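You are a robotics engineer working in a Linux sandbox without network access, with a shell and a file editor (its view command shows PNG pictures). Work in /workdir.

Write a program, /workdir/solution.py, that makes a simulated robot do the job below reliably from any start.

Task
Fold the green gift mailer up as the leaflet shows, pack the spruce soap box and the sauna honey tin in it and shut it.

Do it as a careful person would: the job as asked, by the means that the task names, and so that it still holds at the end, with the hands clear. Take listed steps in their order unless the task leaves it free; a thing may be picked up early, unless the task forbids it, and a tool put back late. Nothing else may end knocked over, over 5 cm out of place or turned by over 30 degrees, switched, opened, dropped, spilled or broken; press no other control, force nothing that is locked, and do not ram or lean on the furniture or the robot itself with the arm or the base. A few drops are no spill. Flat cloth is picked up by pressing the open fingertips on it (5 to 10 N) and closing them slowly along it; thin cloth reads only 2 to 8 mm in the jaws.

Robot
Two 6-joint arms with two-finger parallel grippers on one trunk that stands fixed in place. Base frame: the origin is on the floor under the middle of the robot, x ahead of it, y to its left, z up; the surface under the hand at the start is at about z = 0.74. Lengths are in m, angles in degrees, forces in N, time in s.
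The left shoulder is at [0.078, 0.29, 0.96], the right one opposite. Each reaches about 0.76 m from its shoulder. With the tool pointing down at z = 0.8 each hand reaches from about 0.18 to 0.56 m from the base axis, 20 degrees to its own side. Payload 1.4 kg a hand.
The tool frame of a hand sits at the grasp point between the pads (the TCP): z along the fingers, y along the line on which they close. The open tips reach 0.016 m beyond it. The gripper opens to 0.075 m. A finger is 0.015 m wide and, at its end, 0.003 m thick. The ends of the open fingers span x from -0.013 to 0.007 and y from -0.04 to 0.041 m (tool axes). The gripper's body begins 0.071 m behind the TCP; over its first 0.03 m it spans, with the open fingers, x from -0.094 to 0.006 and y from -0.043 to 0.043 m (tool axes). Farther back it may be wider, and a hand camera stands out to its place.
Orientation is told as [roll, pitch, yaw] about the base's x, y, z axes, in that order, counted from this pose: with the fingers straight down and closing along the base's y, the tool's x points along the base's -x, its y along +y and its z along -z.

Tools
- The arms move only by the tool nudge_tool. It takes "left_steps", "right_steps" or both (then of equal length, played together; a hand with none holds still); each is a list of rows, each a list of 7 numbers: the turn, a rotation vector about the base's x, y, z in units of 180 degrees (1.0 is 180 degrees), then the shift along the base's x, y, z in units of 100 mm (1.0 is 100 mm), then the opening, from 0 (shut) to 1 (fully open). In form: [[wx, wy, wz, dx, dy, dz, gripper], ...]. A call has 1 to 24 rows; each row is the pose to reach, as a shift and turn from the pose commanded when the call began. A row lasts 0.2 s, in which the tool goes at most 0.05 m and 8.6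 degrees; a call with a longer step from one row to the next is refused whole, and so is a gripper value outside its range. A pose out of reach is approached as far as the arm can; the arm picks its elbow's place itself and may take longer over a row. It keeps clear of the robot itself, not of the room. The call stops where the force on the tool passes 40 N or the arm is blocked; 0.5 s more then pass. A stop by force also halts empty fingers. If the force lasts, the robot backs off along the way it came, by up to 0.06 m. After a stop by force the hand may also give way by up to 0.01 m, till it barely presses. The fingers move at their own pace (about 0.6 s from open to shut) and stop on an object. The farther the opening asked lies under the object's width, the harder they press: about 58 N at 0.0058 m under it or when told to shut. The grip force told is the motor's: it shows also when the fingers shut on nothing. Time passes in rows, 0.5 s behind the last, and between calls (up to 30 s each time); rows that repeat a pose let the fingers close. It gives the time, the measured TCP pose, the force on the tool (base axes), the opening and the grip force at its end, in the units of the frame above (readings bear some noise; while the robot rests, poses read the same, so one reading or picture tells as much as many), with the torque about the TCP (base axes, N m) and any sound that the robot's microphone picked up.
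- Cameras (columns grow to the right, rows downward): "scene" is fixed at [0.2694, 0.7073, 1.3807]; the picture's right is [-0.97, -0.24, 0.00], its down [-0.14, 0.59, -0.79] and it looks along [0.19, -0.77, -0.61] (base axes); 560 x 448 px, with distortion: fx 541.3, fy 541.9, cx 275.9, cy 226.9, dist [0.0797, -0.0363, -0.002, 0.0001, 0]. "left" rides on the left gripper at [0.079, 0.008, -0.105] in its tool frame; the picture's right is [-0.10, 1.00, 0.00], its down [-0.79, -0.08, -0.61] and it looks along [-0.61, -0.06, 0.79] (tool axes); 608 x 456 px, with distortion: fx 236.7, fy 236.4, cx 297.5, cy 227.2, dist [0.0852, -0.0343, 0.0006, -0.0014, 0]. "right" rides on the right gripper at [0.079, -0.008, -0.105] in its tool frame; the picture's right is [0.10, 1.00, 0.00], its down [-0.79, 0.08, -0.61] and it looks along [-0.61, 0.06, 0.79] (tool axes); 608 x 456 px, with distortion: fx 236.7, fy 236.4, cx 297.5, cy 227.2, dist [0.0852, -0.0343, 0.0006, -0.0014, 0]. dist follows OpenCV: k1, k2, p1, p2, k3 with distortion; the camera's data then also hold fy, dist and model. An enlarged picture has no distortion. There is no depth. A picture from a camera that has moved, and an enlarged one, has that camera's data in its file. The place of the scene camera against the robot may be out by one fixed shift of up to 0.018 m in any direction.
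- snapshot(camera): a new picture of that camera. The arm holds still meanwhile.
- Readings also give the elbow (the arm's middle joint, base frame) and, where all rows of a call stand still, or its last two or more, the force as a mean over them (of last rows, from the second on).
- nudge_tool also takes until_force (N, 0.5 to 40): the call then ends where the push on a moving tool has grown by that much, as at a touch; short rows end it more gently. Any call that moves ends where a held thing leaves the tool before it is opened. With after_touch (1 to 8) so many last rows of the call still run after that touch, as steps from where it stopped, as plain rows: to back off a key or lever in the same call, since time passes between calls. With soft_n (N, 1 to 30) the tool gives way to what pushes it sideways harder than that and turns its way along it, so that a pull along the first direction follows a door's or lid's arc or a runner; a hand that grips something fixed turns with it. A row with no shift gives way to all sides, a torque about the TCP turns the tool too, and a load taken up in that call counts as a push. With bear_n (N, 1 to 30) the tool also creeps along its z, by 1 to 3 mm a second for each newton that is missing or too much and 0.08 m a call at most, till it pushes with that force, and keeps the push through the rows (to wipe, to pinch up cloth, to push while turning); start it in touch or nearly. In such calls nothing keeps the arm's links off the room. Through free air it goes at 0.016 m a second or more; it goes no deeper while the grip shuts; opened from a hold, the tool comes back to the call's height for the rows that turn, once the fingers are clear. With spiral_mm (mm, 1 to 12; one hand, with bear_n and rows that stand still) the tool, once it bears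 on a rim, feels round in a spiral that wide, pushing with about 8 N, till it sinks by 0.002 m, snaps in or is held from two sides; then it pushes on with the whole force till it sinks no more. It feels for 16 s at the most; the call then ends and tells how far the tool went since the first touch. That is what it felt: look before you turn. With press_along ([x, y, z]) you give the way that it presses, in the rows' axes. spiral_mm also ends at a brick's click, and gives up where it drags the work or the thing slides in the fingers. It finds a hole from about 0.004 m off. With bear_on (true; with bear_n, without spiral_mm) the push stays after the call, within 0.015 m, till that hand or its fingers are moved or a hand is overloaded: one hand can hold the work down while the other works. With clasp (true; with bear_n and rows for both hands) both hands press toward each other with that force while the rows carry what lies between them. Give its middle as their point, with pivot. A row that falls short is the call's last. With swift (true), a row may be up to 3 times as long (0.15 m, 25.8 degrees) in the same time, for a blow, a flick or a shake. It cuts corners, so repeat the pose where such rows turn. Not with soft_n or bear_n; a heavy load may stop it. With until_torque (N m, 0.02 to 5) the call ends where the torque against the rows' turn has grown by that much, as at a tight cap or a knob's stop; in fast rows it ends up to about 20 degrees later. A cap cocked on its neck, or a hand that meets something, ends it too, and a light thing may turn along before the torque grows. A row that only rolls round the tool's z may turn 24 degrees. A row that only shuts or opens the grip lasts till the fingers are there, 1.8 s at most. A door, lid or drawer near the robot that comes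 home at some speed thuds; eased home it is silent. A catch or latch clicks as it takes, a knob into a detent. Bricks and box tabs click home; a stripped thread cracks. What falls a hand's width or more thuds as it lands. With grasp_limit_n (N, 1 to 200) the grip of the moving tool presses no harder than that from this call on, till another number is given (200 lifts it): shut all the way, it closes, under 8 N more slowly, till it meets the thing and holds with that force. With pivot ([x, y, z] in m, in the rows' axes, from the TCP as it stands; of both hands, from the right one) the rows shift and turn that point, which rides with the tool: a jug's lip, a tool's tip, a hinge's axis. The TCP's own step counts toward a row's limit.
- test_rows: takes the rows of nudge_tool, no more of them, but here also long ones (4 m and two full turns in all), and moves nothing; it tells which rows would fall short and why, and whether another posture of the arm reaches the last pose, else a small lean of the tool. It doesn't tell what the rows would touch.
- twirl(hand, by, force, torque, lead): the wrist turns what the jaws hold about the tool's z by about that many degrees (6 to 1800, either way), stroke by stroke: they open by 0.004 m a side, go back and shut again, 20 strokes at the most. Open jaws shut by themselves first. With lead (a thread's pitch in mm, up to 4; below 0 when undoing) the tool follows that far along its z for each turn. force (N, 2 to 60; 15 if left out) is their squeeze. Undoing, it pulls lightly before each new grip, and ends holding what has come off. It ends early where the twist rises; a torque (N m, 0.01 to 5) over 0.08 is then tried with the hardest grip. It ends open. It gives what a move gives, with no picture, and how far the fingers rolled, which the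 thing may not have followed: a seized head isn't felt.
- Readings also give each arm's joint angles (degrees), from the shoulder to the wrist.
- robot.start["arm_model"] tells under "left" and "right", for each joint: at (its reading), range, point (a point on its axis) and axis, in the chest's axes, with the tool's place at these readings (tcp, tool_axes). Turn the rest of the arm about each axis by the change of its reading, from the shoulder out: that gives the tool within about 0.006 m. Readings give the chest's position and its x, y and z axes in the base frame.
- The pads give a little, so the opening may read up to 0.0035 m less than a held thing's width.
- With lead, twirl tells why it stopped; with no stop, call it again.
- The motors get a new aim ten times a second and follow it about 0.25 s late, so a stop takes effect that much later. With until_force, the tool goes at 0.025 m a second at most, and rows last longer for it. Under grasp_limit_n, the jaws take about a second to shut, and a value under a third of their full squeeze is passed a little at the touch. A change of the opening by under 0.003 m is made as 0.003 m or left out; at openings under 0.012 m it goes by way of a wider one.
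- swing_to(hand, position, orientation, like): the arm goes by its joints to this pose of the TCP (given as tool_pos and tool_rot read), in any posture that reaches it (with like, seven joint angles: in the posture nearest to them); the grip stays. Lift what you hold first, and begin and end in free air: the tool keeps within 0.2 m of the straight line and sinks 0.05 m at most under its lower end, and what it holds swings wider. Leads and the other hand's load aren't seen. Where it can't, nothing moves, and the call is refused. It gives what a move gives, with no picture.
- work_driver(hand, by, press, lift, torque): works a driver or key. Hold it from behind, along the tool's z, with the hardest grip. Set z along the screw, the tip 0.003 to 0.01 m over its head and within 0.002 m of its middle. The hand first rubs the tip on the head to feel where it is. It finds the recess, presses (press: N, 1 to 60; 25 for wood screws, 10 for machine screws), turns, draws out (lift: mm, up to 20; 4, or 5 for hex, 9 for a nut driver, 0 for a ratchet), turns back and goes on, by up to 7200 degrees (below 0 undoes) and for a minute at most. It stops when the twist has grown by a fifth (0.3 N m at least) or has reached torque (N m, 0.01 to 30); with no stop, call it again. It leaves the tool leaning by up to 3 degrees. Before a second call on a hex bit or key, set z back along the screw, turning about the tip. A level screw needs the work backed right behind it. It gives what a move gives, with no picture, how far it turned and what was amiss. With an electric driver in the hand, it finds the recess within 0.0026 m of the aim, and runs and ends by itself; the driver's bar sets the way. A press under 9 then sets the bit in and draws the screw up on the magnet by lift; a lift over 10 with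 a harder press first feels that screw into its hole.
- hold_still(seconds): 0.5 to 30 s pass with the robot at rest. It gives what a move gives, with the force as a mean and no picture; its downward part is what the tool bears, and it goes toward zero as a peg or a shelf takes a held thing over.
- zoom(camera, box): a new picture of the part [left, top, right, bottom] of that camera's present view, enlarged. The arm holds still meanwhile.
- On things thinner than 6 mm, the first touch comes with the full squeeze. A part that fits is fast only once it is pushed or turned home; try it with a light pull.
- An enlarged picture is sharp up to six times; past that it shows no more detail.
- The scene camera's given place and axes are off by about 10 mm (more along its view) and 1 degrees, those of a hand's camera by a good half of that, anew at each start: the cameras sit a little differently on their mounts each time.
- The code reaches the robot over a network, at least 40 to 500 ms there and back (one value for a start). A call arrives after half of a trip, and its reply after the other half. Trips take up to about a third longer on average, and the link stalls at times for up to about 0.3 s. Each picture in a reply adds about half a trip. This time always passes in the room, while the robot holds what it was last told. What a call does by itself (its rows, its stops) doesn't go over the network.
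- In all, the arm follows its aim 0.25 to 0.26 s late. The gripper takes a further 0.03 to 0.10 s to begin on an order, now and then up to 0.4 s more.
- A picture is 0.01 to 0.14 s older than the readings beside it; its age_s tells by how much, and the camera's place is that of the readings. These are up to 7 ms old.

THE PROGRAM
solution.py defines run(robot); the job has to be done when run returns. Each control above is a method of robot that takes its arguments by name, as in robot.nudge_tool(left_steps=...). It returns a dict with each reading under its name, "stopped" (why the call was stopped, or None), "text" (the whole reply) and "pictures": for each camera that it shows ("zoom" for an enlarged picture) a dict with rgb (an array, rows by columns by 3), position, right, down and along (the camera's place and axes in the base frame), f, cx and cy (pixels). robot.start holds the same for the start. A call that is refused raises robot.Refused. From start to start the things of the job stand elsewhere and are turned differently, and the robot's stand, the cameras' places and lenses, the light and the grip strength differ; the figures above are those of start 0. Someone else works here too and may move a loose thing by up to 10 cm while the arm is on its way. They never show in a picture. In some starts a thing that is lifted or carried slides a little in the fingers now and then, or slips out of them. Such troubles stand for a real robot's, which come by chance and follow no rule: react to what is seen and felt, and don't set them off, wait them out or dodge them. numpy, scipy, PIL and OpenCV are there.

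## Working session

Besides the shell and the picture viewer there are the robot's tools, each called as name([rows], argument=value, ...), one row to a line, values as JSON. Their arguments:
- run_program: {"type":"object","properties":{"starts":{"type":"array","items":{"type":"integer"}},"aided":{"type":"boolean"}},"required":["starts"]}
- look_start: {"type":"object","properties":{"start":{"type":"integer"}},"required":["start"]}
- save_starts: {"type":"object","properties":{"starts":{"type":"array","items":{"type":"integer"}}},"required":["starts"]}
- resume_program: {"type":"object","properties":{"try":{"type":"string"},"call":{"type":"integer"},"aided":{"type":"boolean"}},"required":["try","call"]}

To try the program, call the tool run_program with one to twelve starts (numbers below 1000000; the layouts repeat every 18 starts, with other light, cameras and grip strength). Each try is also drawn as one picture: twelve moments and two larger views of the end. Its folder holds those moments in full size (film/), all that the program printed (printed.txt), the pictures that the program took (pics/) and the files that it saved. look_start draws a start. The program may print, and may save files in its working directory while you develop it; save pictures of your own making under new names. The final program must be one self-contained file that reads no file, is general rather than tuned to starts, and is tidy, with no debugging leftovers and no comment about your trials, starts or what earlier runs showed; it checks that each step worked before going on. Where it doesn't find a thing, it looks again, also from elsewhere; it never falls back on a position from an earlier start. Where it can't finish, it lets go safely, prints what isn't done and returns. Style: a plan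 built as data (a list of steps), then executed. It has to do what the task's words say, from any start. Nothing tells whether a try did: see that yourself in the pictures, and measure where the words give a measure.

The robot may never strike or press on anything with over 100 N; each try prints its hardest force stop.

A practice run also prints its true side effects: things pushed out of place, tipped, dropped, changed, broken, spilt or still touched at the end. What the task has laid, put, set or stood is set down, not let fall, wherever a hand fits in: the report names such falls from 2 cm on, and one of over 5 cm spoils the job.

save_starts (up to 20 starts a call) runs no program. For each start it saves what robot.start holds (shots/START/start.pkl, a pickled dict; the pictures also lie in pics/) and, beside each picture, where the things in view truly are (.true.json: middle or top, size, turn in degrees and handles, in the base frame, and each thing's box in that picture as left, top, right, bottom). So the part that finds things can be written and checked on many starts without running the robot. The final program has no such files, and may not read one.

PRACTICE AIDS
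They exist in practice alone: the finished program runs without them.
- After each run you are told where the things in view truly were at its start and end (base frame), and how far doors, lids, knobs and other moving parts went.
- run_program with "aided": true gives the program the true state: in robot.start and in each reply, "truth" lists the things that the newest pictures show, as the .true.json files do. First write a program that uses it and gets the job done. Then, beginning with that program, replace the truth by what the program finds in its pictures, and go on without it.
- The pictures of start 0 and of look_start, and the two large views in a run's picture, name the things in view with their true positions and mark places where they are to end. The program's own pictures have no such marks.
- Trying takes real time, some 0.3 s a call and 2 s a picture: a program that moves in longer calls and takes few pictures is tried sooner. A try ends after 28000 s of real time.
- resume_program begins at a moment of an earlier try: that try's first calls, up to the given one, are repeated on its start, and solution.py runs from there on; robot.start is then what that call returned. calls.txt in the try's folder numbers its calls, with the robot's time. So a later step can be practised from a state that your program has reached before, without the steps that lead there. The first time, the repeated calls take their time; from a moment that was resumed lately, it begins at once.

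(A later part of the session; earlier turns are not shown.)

```bash
cd /workdir/dev; ls; wc -l src/*; cat go.sh sum.sh lg.sh res.sh; cat src/a_geo.py
```

```text
chk.py
dry.py
e1.py
e10.py
e11.py
e12.py
e13.py
e14.py
e15.py
e16.py
e17.py
e18.py
e2.py
e3.py
e4.py
e5.py
e6.py
e7.py
e8.py
e9.py
f1.py
g1.py
g2.py
gfit.py
gfit0.py
gfit1.py
gfit2.py
gfit3.py
go.sh
guard.pkl
guard2.pkl
guard_x.npy
guard_x0.npy
guard_x1.npy
k2.py
kfit.py
kin.py
last.sh
lay.py
lg.sh
lib0.py
lib1.py
mont.py
old
pnp.pkl
res.sh
s1.py
s10.py
s2.py
s3.py
s4.py
s5.py
s6.py
s7.py
s8.py
s9.py
scan.pkl
scan.py
scan2.py
scan3.py
src
sum.sh
t.py
t2.py
top.py
v1.py
v2.py
v3.py
v4.py
v5.py
v6.py
v7.py
v8.py
vlib.py
x0.py
x1.py
  212 src/a_geo.py
  151 src/b_rig.py
  147 src/c_see.py
  155 src/d_track.py
   88 src/e_things.py
  114 src/f_hands.py
  481 src/g_job.py
   49 src/h_plan.py
 1397 total
# sh go.sh [python lines]  -> dev build ; sh final.sh -> final build
cd /workdir/dev; { cat src/?_*.py x0.py; for l in "$@"; do echo "$l"; done; } > ../solution.py; python3 -m py_compile ../solution.py
# sh sum.sh : one summary per run of the last batch
cd /workdir; p=$(ls -d runs/* | tail -1 | sed 's/_start.*//'); [ -n "$1" ] && p=runs/$1; date
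for d in ${p}_*; do echo "# $d $(tail -1 $d/calls.txt)"; grep -A30 Traceback $d/printed.txt | tail -4; grep -n -E "^Trouble|FAILED|DONE|   ! " $d/log.txt | sed 's/Trouble in the step//' | cut -c1-170 | head -12; grep "== ckpt" $d/log.txt | tail -1 | cut -c1-250; done
# sh lg.sh run from to : log lines
sed -n "$2,$3p" /workdir/runs/$1/log.txt | grep -v -E "${4:-(let_go|travel|withdraw|release|take_front).* \|$}" | sed -E 's/<[a-z_]+//; s/ \|$//; s/\/0\.[0-2]( |$)/ /' | cut -c1-200
# sh res.sh rundir stage : append checkpoint to solution.py
python3 - "$@" <<'P'
import sys,base64,re
d='/workdir/runs/'+sys.argv[1]; n=int(re.search(rf'== ckpt {sys.argv[2]} call (\d+)',open(d+'/log.txt').read())[1])
open('/workdir/solution.py','a').write(f"\nCK=({sys.argv[2]!r},{n},{base64.b64encode(open(f'{d}/ck_{sys.argv[2]}.pkl','rb').read())!r})\n"); print(sys.argv[1],'call',n)
P
import re

import cv2
import numpy as np
from scipy.optimize import least_squares
from scipy.spatial.transform import Rotation

# Lengths are in mm, angles in degrees and forces in N. The mailer's own axes are
# U (from the front wall to the lid), V (to its left) and UP, from the middle of its base.
U, V, UP = np.eye(3)
LEFT, RIGHT = 1, -1
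NAME = {LEFT: 'left', RIGHT: 'right'}
TABLE = 740.0
BACKWARD, OUTWARD, FRONTWARD = 0, 90, 180


def vec(*a):
    return np.array(a, float)


def unit(v):
    return np.asarray(v, float) / np.linalg.norm(v)


def sin(a):
    return np.sin(np.radians(a))


def cos(a):
    return np.cos(np.radians(a))


def heading(a):
    return vec(cos(a), sin(a), 0)


def turn(axis, angle=1.0):
    """Rotation matrix about an axis."""
    return cv2.Rodrigues(np.radians(np.asarray(axis, float) * angle))[0]


def turn_of(R):
    """Rotation vector of a matrix, in degrees."""
    return Rotation.from_matrix(R).as_rotvec(degrees=True)


def attitude(camera, *leans):
    """Tool axes: fingers down and the camera toward a heading, then leant by (heading, angle) pairs."""
    x = heading(camera)
    R = np.column_stack([x, np.cross(-UP, x), -UP])
    for toward, angle in leans:
        R = turn(heading(toward + 90), angle) @ R
    return R


def leaning(hand, camera, *leans):
    """The same with the headings of the left hand, which are mirrored for the right one."""
    return attitude(hand * camera, *[(hand * toward, angle) for toward, angle in leans])


class Frame:
    """A rigid placement."""

    def __init__(self, R=np.eye(3), t=np.zeros(3)):
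        self.R, self.t = np.asarray(R, float), np.asarray(t, float)

    def __call__(self, p):
        return np.asarray(p, float) @ self.R.T + self.t

    def __matmul__(self, other):
        return Frame(self.R @ other.R, self(other.t))

    @property
    def inv(self):
        return Frame(self.R.T, -self.R.T @ self.t)

    @property
    def yaw(self):
        return np.degrees(np.arctan2(self.R[1, 0], self.R[0, 0]))


def on_table(x, y, yaw, z=TABLE):
    return Frame(turn(UP, yaw), vec(x, y, z))


# ---------------------------------------------------------------- the arms
SHOULDER = {LEFT: vec(60, 300, 960), RIGHT: vec(60, -300, 960)}
UPPER_ARM, FOREARM, WRIST, TOOL, TOOL_SIDE, ELBOW_ZERO = 264.0, 252.2, 73.9, 166.4, 43.7, 13.76
JOINT_LOW, JOINT_HIGH = vec(-148, -88, 25, -88, 2, -118), vec(173, 118, 175, 88, 178, 118)
SAG = vec(0, 0.1, 0.06, 0.7, 1.9, 0.8)                      # degrees per N m that the readings miss
DRAG = vec(0.05, 0.22, 0.17, 0.7, 0.62, 0.85)               # degrees by which friction holds a joint back
GIVE = SAG + np.degrees(1 / vec(280, 300, 250, 35, 13, 8))  # degrees per N m in all


def joints(hand, tool):
    """Joint angles that give a tool frame, or None."""
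    x, _, z = tool.R.T
    w = tool.t - TOOL * z - TOOL_SIDE * x - SHOULDER[hand]
    swing = np.degrees(np.arctan2(w[1], w[0]))
    out, across = heading(swing), heading(swing + 90)
    pitch = np.degrees(np.arctan2(z @ out, z[2])) % 360
    r, h = np.hypot(w[0], w[1]) - 20 - WRIST * sin(pitch), w[2] - WRIST * cos(pitch)
    c = (r * r + h * h - UPPER_ARM ** 2 - FOREARM ** 2) / (2 * UPPER_ARM * FOREARM)
    if abs(c) > 1:
        return None
    bend = np.degrees(np.arccos(c))
    q2 = np.degrees(np.arctan2(r, h) - np.arctan2(FOREARM * sin(bend), UPPER_ARM + FOREARM * c))
    x0 = out * cos(pitch) - UP * sin(pitch)
    roll = np.degrees(np.arctan2(x @ np.cross(z, x0), x @ x0))
    side = np.degrees(np.arcsin(np.clip(z @ across, -1, 1)))
    return vec(-hand * swing, q2, bend + ELBOW_ZERO, pitch - q2 - bend - ELBOW_ZERO, 90 + hand * side, -hand * roll)


def arm_at(hand, q):
    """Tool frame, and a point on and the axis of each joint."""
    out, across = heading(-hand * q[0]), heading(90 - hand * q[0])

    def way(a):
        return out * sin(a) + UP * cos(a)

    pitch, side = q[1] + q[2] + q[3], hand * (q[4] - 90)
    p2 = SHOULDER[hand] + 20 * out
    p3 = p2 + UPPER_ARM * way(q[1])
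    p4 = p3 + FOREARM * way(q[1] + q[2] - ELBOW_ZERO)
    w = p4 + WRIST * way(pitch)
    z, x0 = way(pitch) * cos(side) + across * sin(side), way(pitch + 90)
    x = x0 * cos(q[5]) - hand * np.cross(z, x0) * sin(q[5])
    tool = Frame(np.column_stack([x, np.cross(z, x), z]), w + TOOL * z + TOOL_SIDE * x)
    points = np.array([SHOULDER[hand], p2, p3, p4, w, w])
    return tool, points, np.array([-hand * UP, across, across, across, -hand * x0, -hand * z])


def ease(hand, tool):
    """How far a tool frame keeps the joints from their limits, and the hand from the robot's stand."""
    q = joints(hand, tool)
    corners = tool([(x, y, z) for x, w, z in ((-94, 50, -85), (6, 60, -70), (102, 22, -116)) for y in (-w, w)])
    stand = np.linalg.norm(np.maximum(corners[:, ::2] - (134, 844), 0), axis=1).min() - 36
    return -99.0 if q is None else min((q - JOINT_LOW).min(), (JOINT_HIGH - q).min(), stand / 1.5)


def loaded(hand, tool, at, force):
    """The command that makes the soft arm push with a force at a point while the tool stays where it is."""
    q = joints(hand, tool)
    if q is None:
        return tool
    _, points, axes = arm_at(hand, q)
    return arm_at(hand, q + GIVE * (np.cross(axes, at - points) @ force) / 1000)[0]


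# ---------------------------------------------------------------- the mailer
CARD = 3.0
LID_HINGE = vec(54, 20, 62.2)


def blank():
    """Panels of the flat blank: name -> (parent, point on the crease, way from the crease, outline).
    The base and the back wall have no parent: either may rise from the table at the crease between them."""
    def box(u0, u1, v):
        return [(u0, -v), (u1, -v), (u1, v), (u0, v)]

    corner = [(252 + 20 * sin(a), 52.5 + 20 * cos(a)) for a in (0, 22.5, 45, 67.5, 90)]
    tuck = [(219, 72.5), *corner, *[(u, -v) for u, v in corner[::-1]], (219, -72.5)]
    notch = [(-114 + 10 * sin(a), 10 * cos(a)) for a in range(0, 181, 45)]
    panels = {'base': (None, (54, 0), -U, box(-54, 54, 88)),
              'front': ('base', (-54, 0), -U, [(-114, -85), (-54, -85), (-54, 85), (-114, 85), *notch]),
              'back': (None, (54, 0), U, box(54, 114.7, 85)),
              'lid': ('back', (114.7, 0), U, box(114.7, 219, 77.5)),
              'tuck': ('lid', (219, 0), U, tuck)}
    ear = [(112, 85), (110.5, 109), (97, 135), (61.5, 135), (57, 130), (56, 85)]
    wing = [(116, 77.5), (118, 90), (124, 101), (134, 111), (146, 121), (159, 130), (192, 130), (210, 77.5)]
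    inner = [(48, 156), (48, 214.5), (36, 214.5), (36, 218.5), (19, 218.5), (19, 214.5)]
    for s, side in NAME.items():
        for name, parent, v, outline in (
                ('front ear', 'front', 85, [(-u, v) for u, v in ear]), ('back ear', 'back', 85, ear),
                ('wing', 'lid', 77.5, wing),
                ('outer', 'base', 88.2, [(-54.5, 88.2), (54.5, 88.2), (54.5, 149.3), (-54.5, 149.3)]),
                ('top', side + ' outer', 149.3, [(-50.5, 149.3), (50.5, 149.3), (50.5, 156), (-50.5, 156)]),
                ('inner', side + ' top', 156, inner + [(-u, v) for u, v in inner[::-1]])):
            panels[f'{side} {name}'] = (parent, (0, s * v), s * V, [(u, s * v) for u, v in outline])
    return panels


PANELS = blank()


def folded(angles):
    """Where each panel has gone from its place in the flat blank, for these crease angles."""
    frames = {}
    for name, (parent, point, way, _) in PANELS.items():
        R, p = turn(np.cross(way, UP), angles.get(name, 0.0)), vec(*point, CARD / 2)
        frames[name] = frames.get(parent, Frame()) @ Frame(R, p - R @ p)
    return frames


def outlines(angles):
    """The panels' outlines at these crease angles."""
    return [frame(np.pad(PANELS[name][3], ((0, 0), (0, 1)))) for name, frame in folded(angles).items()]


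def polar(hinge, way, angle, radius, behind=0.0):
    """The point at a radius on a flap that lay along way from its hinge and has turned up by an angle."""
    return np.asarray(hinge, float) + radius * (way * cos(angle) + UP * sin(angle)) - behind * onward(way, angle)


def onward(way, angle):
    """The direction in which that flap turns on."""
    return UP * cos(angle) - way * sin(angle)


def on_tuck(lid, tuck, radius, behind=0.0):
    """The point at a radius on the tuck flap of the erected box, at these crease angles."""
    return polar(polar(LID_HINGE, U, 90 + lid, 104.3), U, 90 + lid + tuck, radius, behind)
```

```bash
cd /workdir/dev; cat src/b_rig.py src/f_hands.py
```

```text
# ---------------------------------------------------------------- moving
class Trouble(Exception):
    """A step did not go as it should."""


class Pose:
    """A fingertip at a point, with tool axes R. With finger (a direction) it is the pad on that side,
    else the middle between the pads; push is the force that it is to bring to bear."""

    def __init__(self, point, R, opening=0.0, finger=None, push=None, corner=0.0):
        self.point, self.R, self.opening, self.finger = np.asarray(point, float), R, opening, finger
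        self.push, self.corner = push, corner

    def but(self, shift=(0, 0, 0), **changes):
        other = Pose(self.point + shift, self.R, self.opening, self.finger, self.push, self.corner)
        other.__dict__.update(changes)
        return other

    def moved(self, frame):
        return self.but(point=frame(self.point), R=frame.R @ self.R)

    @property
    def tip(self):
        side = 0 if self.finger is None else np.sign(self.R[:, 1] @ self.finger)
        return vec(self.corner, side * self.opening / 2, 16)

    @property
    def tool(self):
        return Frame(self.R, self.point - self.R @ self.tip)


class Arms:
    """Moves the hands through poses that are given in the axes of self.work."""

    def __init__(self, robot):
        self.robot, self.reading = robot, robot.start
        self.work = Frame()
        self.aim = {h: self.read(h) for h in NAME}
        self.opening = {h: min(75.0, self.width(h)) for h in NAME}
        self.pose, self.adrift, self.clicks = {}, set(), 0
        self.lead = {h: np.zeros(6) for h in NAME}

    def read(self, hand):
        R = Rotation.from_euler('xyz', self.reading[NAME[hand] + '_tool_rot'], degrees=True).as_matrix()
        return Frame(R @ np.diag([-1.0, 1, -1]), 1000 * np.array(self.reading[NAME[hand] + '_tool_pos']))

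    def width(self, hand):
        return 1000 * self.reading[NAME[hand] + '_grip_width']

    def grip(self, hand):
        return self.reading[NAME[hand] + '_grip_force']

    def force(self, hand):
        return self.work.R.T @ self.reading[NAME[hand] + '_ft_force']

    def as_read(self, hand, tool):
        return tool

    def as_true(self, hand, tool):
        return tool

    def tool(self, hand):
        """Where the tool is, in the work's axes."""
        return self.work.inv @ self.as_true(hand, self.read(hand))

    def tip(self, hand):
        return self.tool(hand)(self.pose[hand].tip)

    def command(self, hand, pose, before):
        """What to ask of the arm, coming from the command before, so that it gets to a pose."""
        tool = self.as_read(hand, self.work @ pose.tool)
        if pose.push is not None:
            tool = loaded(hand, tool, tool(pose.tip), self.work.R @ pose.push)
        q, q_before = joints(hand, tool), joints(hand, before)
        if q is None or q_before is None:
            return tool
        self.lead[hand] = np.clip(2 * self.lead[hand] + q - q_before, -DRAG, DRAG)
        return arm_at(hand, q + self.lead[hand])[0]

    def move(self, paths, step=40.0, swing=8.0, carrying=False, **options):
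        """Plays {hand: poses} together; tells whether they were played to their end. Card that slides out
        of the jaws stops a call too: unless the hand is carrying, the rest is then played on."""
        count = max(map(len, paths.values()))
        goals = {}
        for hand, poses in paths.items():
            goals[hand], before = [], self.aim[hand]
            for pose in poses:
                before = self.command(hand, pose, before)
                goals[hand].append((before, pose.opening))
            goals[hand] += goals[hand][-1:] * (count - len(poses))
            self.pose[hand] = poses[-1]
        held = {hand: [(self.aim[hand], self.opening[hand])] * count for hand in NAME}
        done = stops = 0
        while done < count:
            rows = self.rows({hand: path[done:] for hand, path in goals.items()}, step, swing)[:24]
            if self.play(rows, options):
                done += sum(ends for _, ends in rows)
                continue
            stops += 1
            slid = re.search(r'row (\d+).*held thing', self.reading['stopped'] or '')
            if carrying or not slid or stops > 4:
                return False
            done += sum(ends for _, ends in rows[:int(slid[1]) - 1])
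            goals = {**held, **goals}
        return True

    def rows(self, goals, step, swing):
        """Short rows from the present commands through goals, each with whether it ends at one."""
        rows, now = [], {hand: (self.aim[hand], self.opening[hand]) for hand in goals}
        for goal in (dict(zip(goals, at_once)) for at_once in zip(*goals.values())):
            legs = {h: (goal[h][0].t - now[h][0].t, turn_of(goal[h][0].R @ now[h][0].R.T)) for h in goal}
            count = max(1, *(int(np.ceil(max(np.linalg.norm(d) / step, np.linalg.norm(w) / swing)))
                             for d, w in legs.values()))
            for k in np.arange(1, count + 1) / count:
                rows.append(({h: (Frame(turn(w, k) @ now[h][0].R, now[h][0].t + k * d),
                                  now[h][1] + k * (goal[h][1] - now[h][1])) for h, (d, w) in legs.items()}, k == 1))
            now = goal
        return rows

    def play(self, rows, options):
        steps = {NAME[h] + '_steps': [[*map(float, turn_of(row[h][0].R @ self.aim[h].R.T) / 180),
                                       *map(float, (row[h][0].t - self.aim[h].t) / 100),
                                       float(np.clip(row[h][1] / 75, 0, 1))] for row, _ in rows]
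                 for h in rows[0][0]}
        self.reading = self.robot.nudge_tool(**steps, **options)
        for hand, (tool, opening) in rows[-1][0].items():
            self.aim[hand], self.opening[hand] = tool, opening
        self.clicks += str(self.reading.get('heard')).count('click')
        short = any('reach' in key for key in self.reading)
        for hand in NAME if self.reading['stopped'] else rows[0][0] if short else ():
            self.aim[hand] = self.read(hand)
            self.adrift.add(hand)
        return not (self.reading['stopped'] or short)

    def go(self, hand, *poses, **options):
        return self.move({hand: list(poses)}, **options)

    def here(self, hand):
        tool = self.work.inv @ self.as_true(hand, self.aim[hand])
        return Pose(tool(vec(0, 0, 16)), tool.R, self.opening[hand])

    def travel(self, hand, pose, height):
        """Up to a height, across, and down to a pose."""
        way = [p.but(UP * max(0, height - p.point[2]), push=None) for p in (self.here(hand), pose)]
        if hand in self.adrift and self.go(hand, *way):
            self.aim[hand] = arm_at(hand, joints(hand, self.read(hand)) + self.lead[hand])[0]
            self.adrift.discard(hand)
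            way = []
        return self.go(hand, *way, pose)


# ---------------------------------------------------------------- moves that the steps share
class Hands(Tracker):
    """Looking before touching, holding the mailer, and letting it go."""

    def __init__(self, robot):
        super().__init__(robot)
        self.holding = dict.fromkeys(NAME)
        self.bench = None

    def check(self, fine, trouble):
        if not fine:
            raise Trouble(trouble)

    def must(self, hand, *poses, **options):
        self.check(self.go(hand, *poses, **options), f'the {NAME[hand]} arm did not get through its move')

    def easiest(self, hand, poses, places):
        """The first of these poses that the arm reaches well with the mailer at all these places, else the best."""
        return max(poses, key=lambda pose: min(16, *(ease(hand, place @ pose.tool) for place in places)))

    def park(self, hand):
        """Takes a hand aside, to where it sees the whole mailer."""
        self.release(hand)
        poses = [Pose((u, 180 * hand, 135), leaning(hand, camera, (OUTWARD, 20)), 70)
                 for camera in (125, 155) for u in (-20, 20, 60, -60)]
        self.travel(hand, self.easiest(hand, poses, [self.work]), 125)

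    def inspect(self, hand, loose=None, guesses=(), moved=3.0):
        """Looks at the mailer from aside, if need be with the other hand."""
        for hand in (hand, -hand):
            self.park(hand)
            if self.look(hand, loose, moved, guesses):
                return
        raise Trouble('the mailer is not to be seen')

    def approach(self, hand, pose, height, loose=None, moved=3.0):
        """Travels to a pose and looks from there, and again if the mailer was not where it was thought to be."""
        self.release(hand)
        for _ in range(3):
            self.check(self.travel(hand, pose, height), f'the {NAME[hand]} hand does not get to the mailer')
            before = self.tip(hand)
            if not self.look(hand, loose, moved):
                self.inspect(hand, loose, moved=20)
            elif np.linalg.norm(self.tip(hand) - before) < 15:
                return
        raise Trouble('the mailer does not keep its place')

    def withdraw(self, hand, distance=80):
        pose = self.here(hand) if hand in self.adrift else self.pose[hand].but(push=None)
        self.go(hand, pose, pose.but(-distance * pose.R[:, 2]))

    def release(self, hand):
        if self.holding[hand] == 'front wall':
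            pose = self.pose[hand].but(push=None)
            self.go(hand, pose, pose.but(opening=20), pose.but(opening=40))
        if self.holding[hand]:
            self.withdraw(hand, 40 if 'flap' in self.holding[hand] else 90)
        self.holding[hand] = None

    def pin(self, hand, what, point, R, opening, force, loose=None):
        """Presses the fingertips on a point of the mailer, and stays."""
        lowest = min(R[2] @ (x, side * (opening / 2 + 3), 0) for x in (-8, 7) for side in (-1, 1))
        pose, push = Pose(point - lowest * UP, R, opening), 0.5 * force
        self.approach(hand, pose.but(-28 * R[:, 2]), point[2] + 75, loose)
        self.must(hand, pose.but(6 * UP), pose.but(UP), step=8)
        self.holding[hand] = what
        for _ in range(4):
            self.must(hand, pose.but(push=-push * UP))
            lack = force - self.force(hand)[2]
            if lack < 3:
                break
            push += 0.5 * lack
        self.check(lack < force / 2 and abs(self.tip(hand)[2] - pose.point[2]) < 14, f'the {what} is not held down')

    def off_bench(self):
        """How far the mailer lies from its working place, as a share of what is allowed."""
        off = self.bench.inv @ self.work
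        return max(np.linalg.norm(off.t) / 12, abs(off.yaw) / 4)

    def take_front(self, hand):
        if self.holding[-hand] or hand * self.tool(-hand).t[1] > -140:
            self.park(-hand)
        walled = self.angles[NAME[hand] + ' outer'] > 60
        pose = Pose((-55, hand * 32, 35) if walled else (-55, hand * 38, 30), leaning(hand, OUTWARD, (OUTWARD, 42)), 42)
        self.approach(hand, pose.but(-60 * pose.R[:, 2]), 95, {'back': 4})
        self.must(hand, pose)
        self.must(hand, *[pose.but(opening=opening) for opening in (25, 10, 0, 0)], grasp_limit_n=200)
        self.holding[hand] = 'front wall'
        self.check(0.8 < self.width(hand) < 9, 'the front wall is not in the jaws')
        self.angles['front'] = 90
        self.pose[hand] = pose.but(UP * (self.tip(hand)[2] - pose.point[2]), opening=0)

    def hold_front(self, hand):
        """Takes the front wall with one hand, draws the mailer to its working place and bears down on it."""
        if self.holding[hand] != 'front wall' or hand in self.adrift:
            self.take_front(hand)
        if self.off_bench() > 1.2:
            if self.tip(-hand)[2] < 110:
                self.park(-hand)
            self.shift_work(self.bench)
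            self.must(hand, self.pose[hand].but(push=None), step=15)
        if self.pose[hand].push is None:
            self.must(hand, self.pose[hand].but(push=-12 * UP))

    def let_go(self):
        """Frees both hands from whatever they touch."""
        for hand in sorted(NAME, key=lambda hand: bool(self.holding[hand])):
            if hand in self.pose and not self.holding[hand] and self.tip(hand)[2] < 215:
                pose = self.here(hand)
                self.go(hand, pose.but(opening=min(75, max(30, self.width(hand) + 8))), grasp_limit_n=200)
                self.withdraw(hand, np.clip(130 - self.tip(hand)[2], 40, 90))
            self.release(hand)
```

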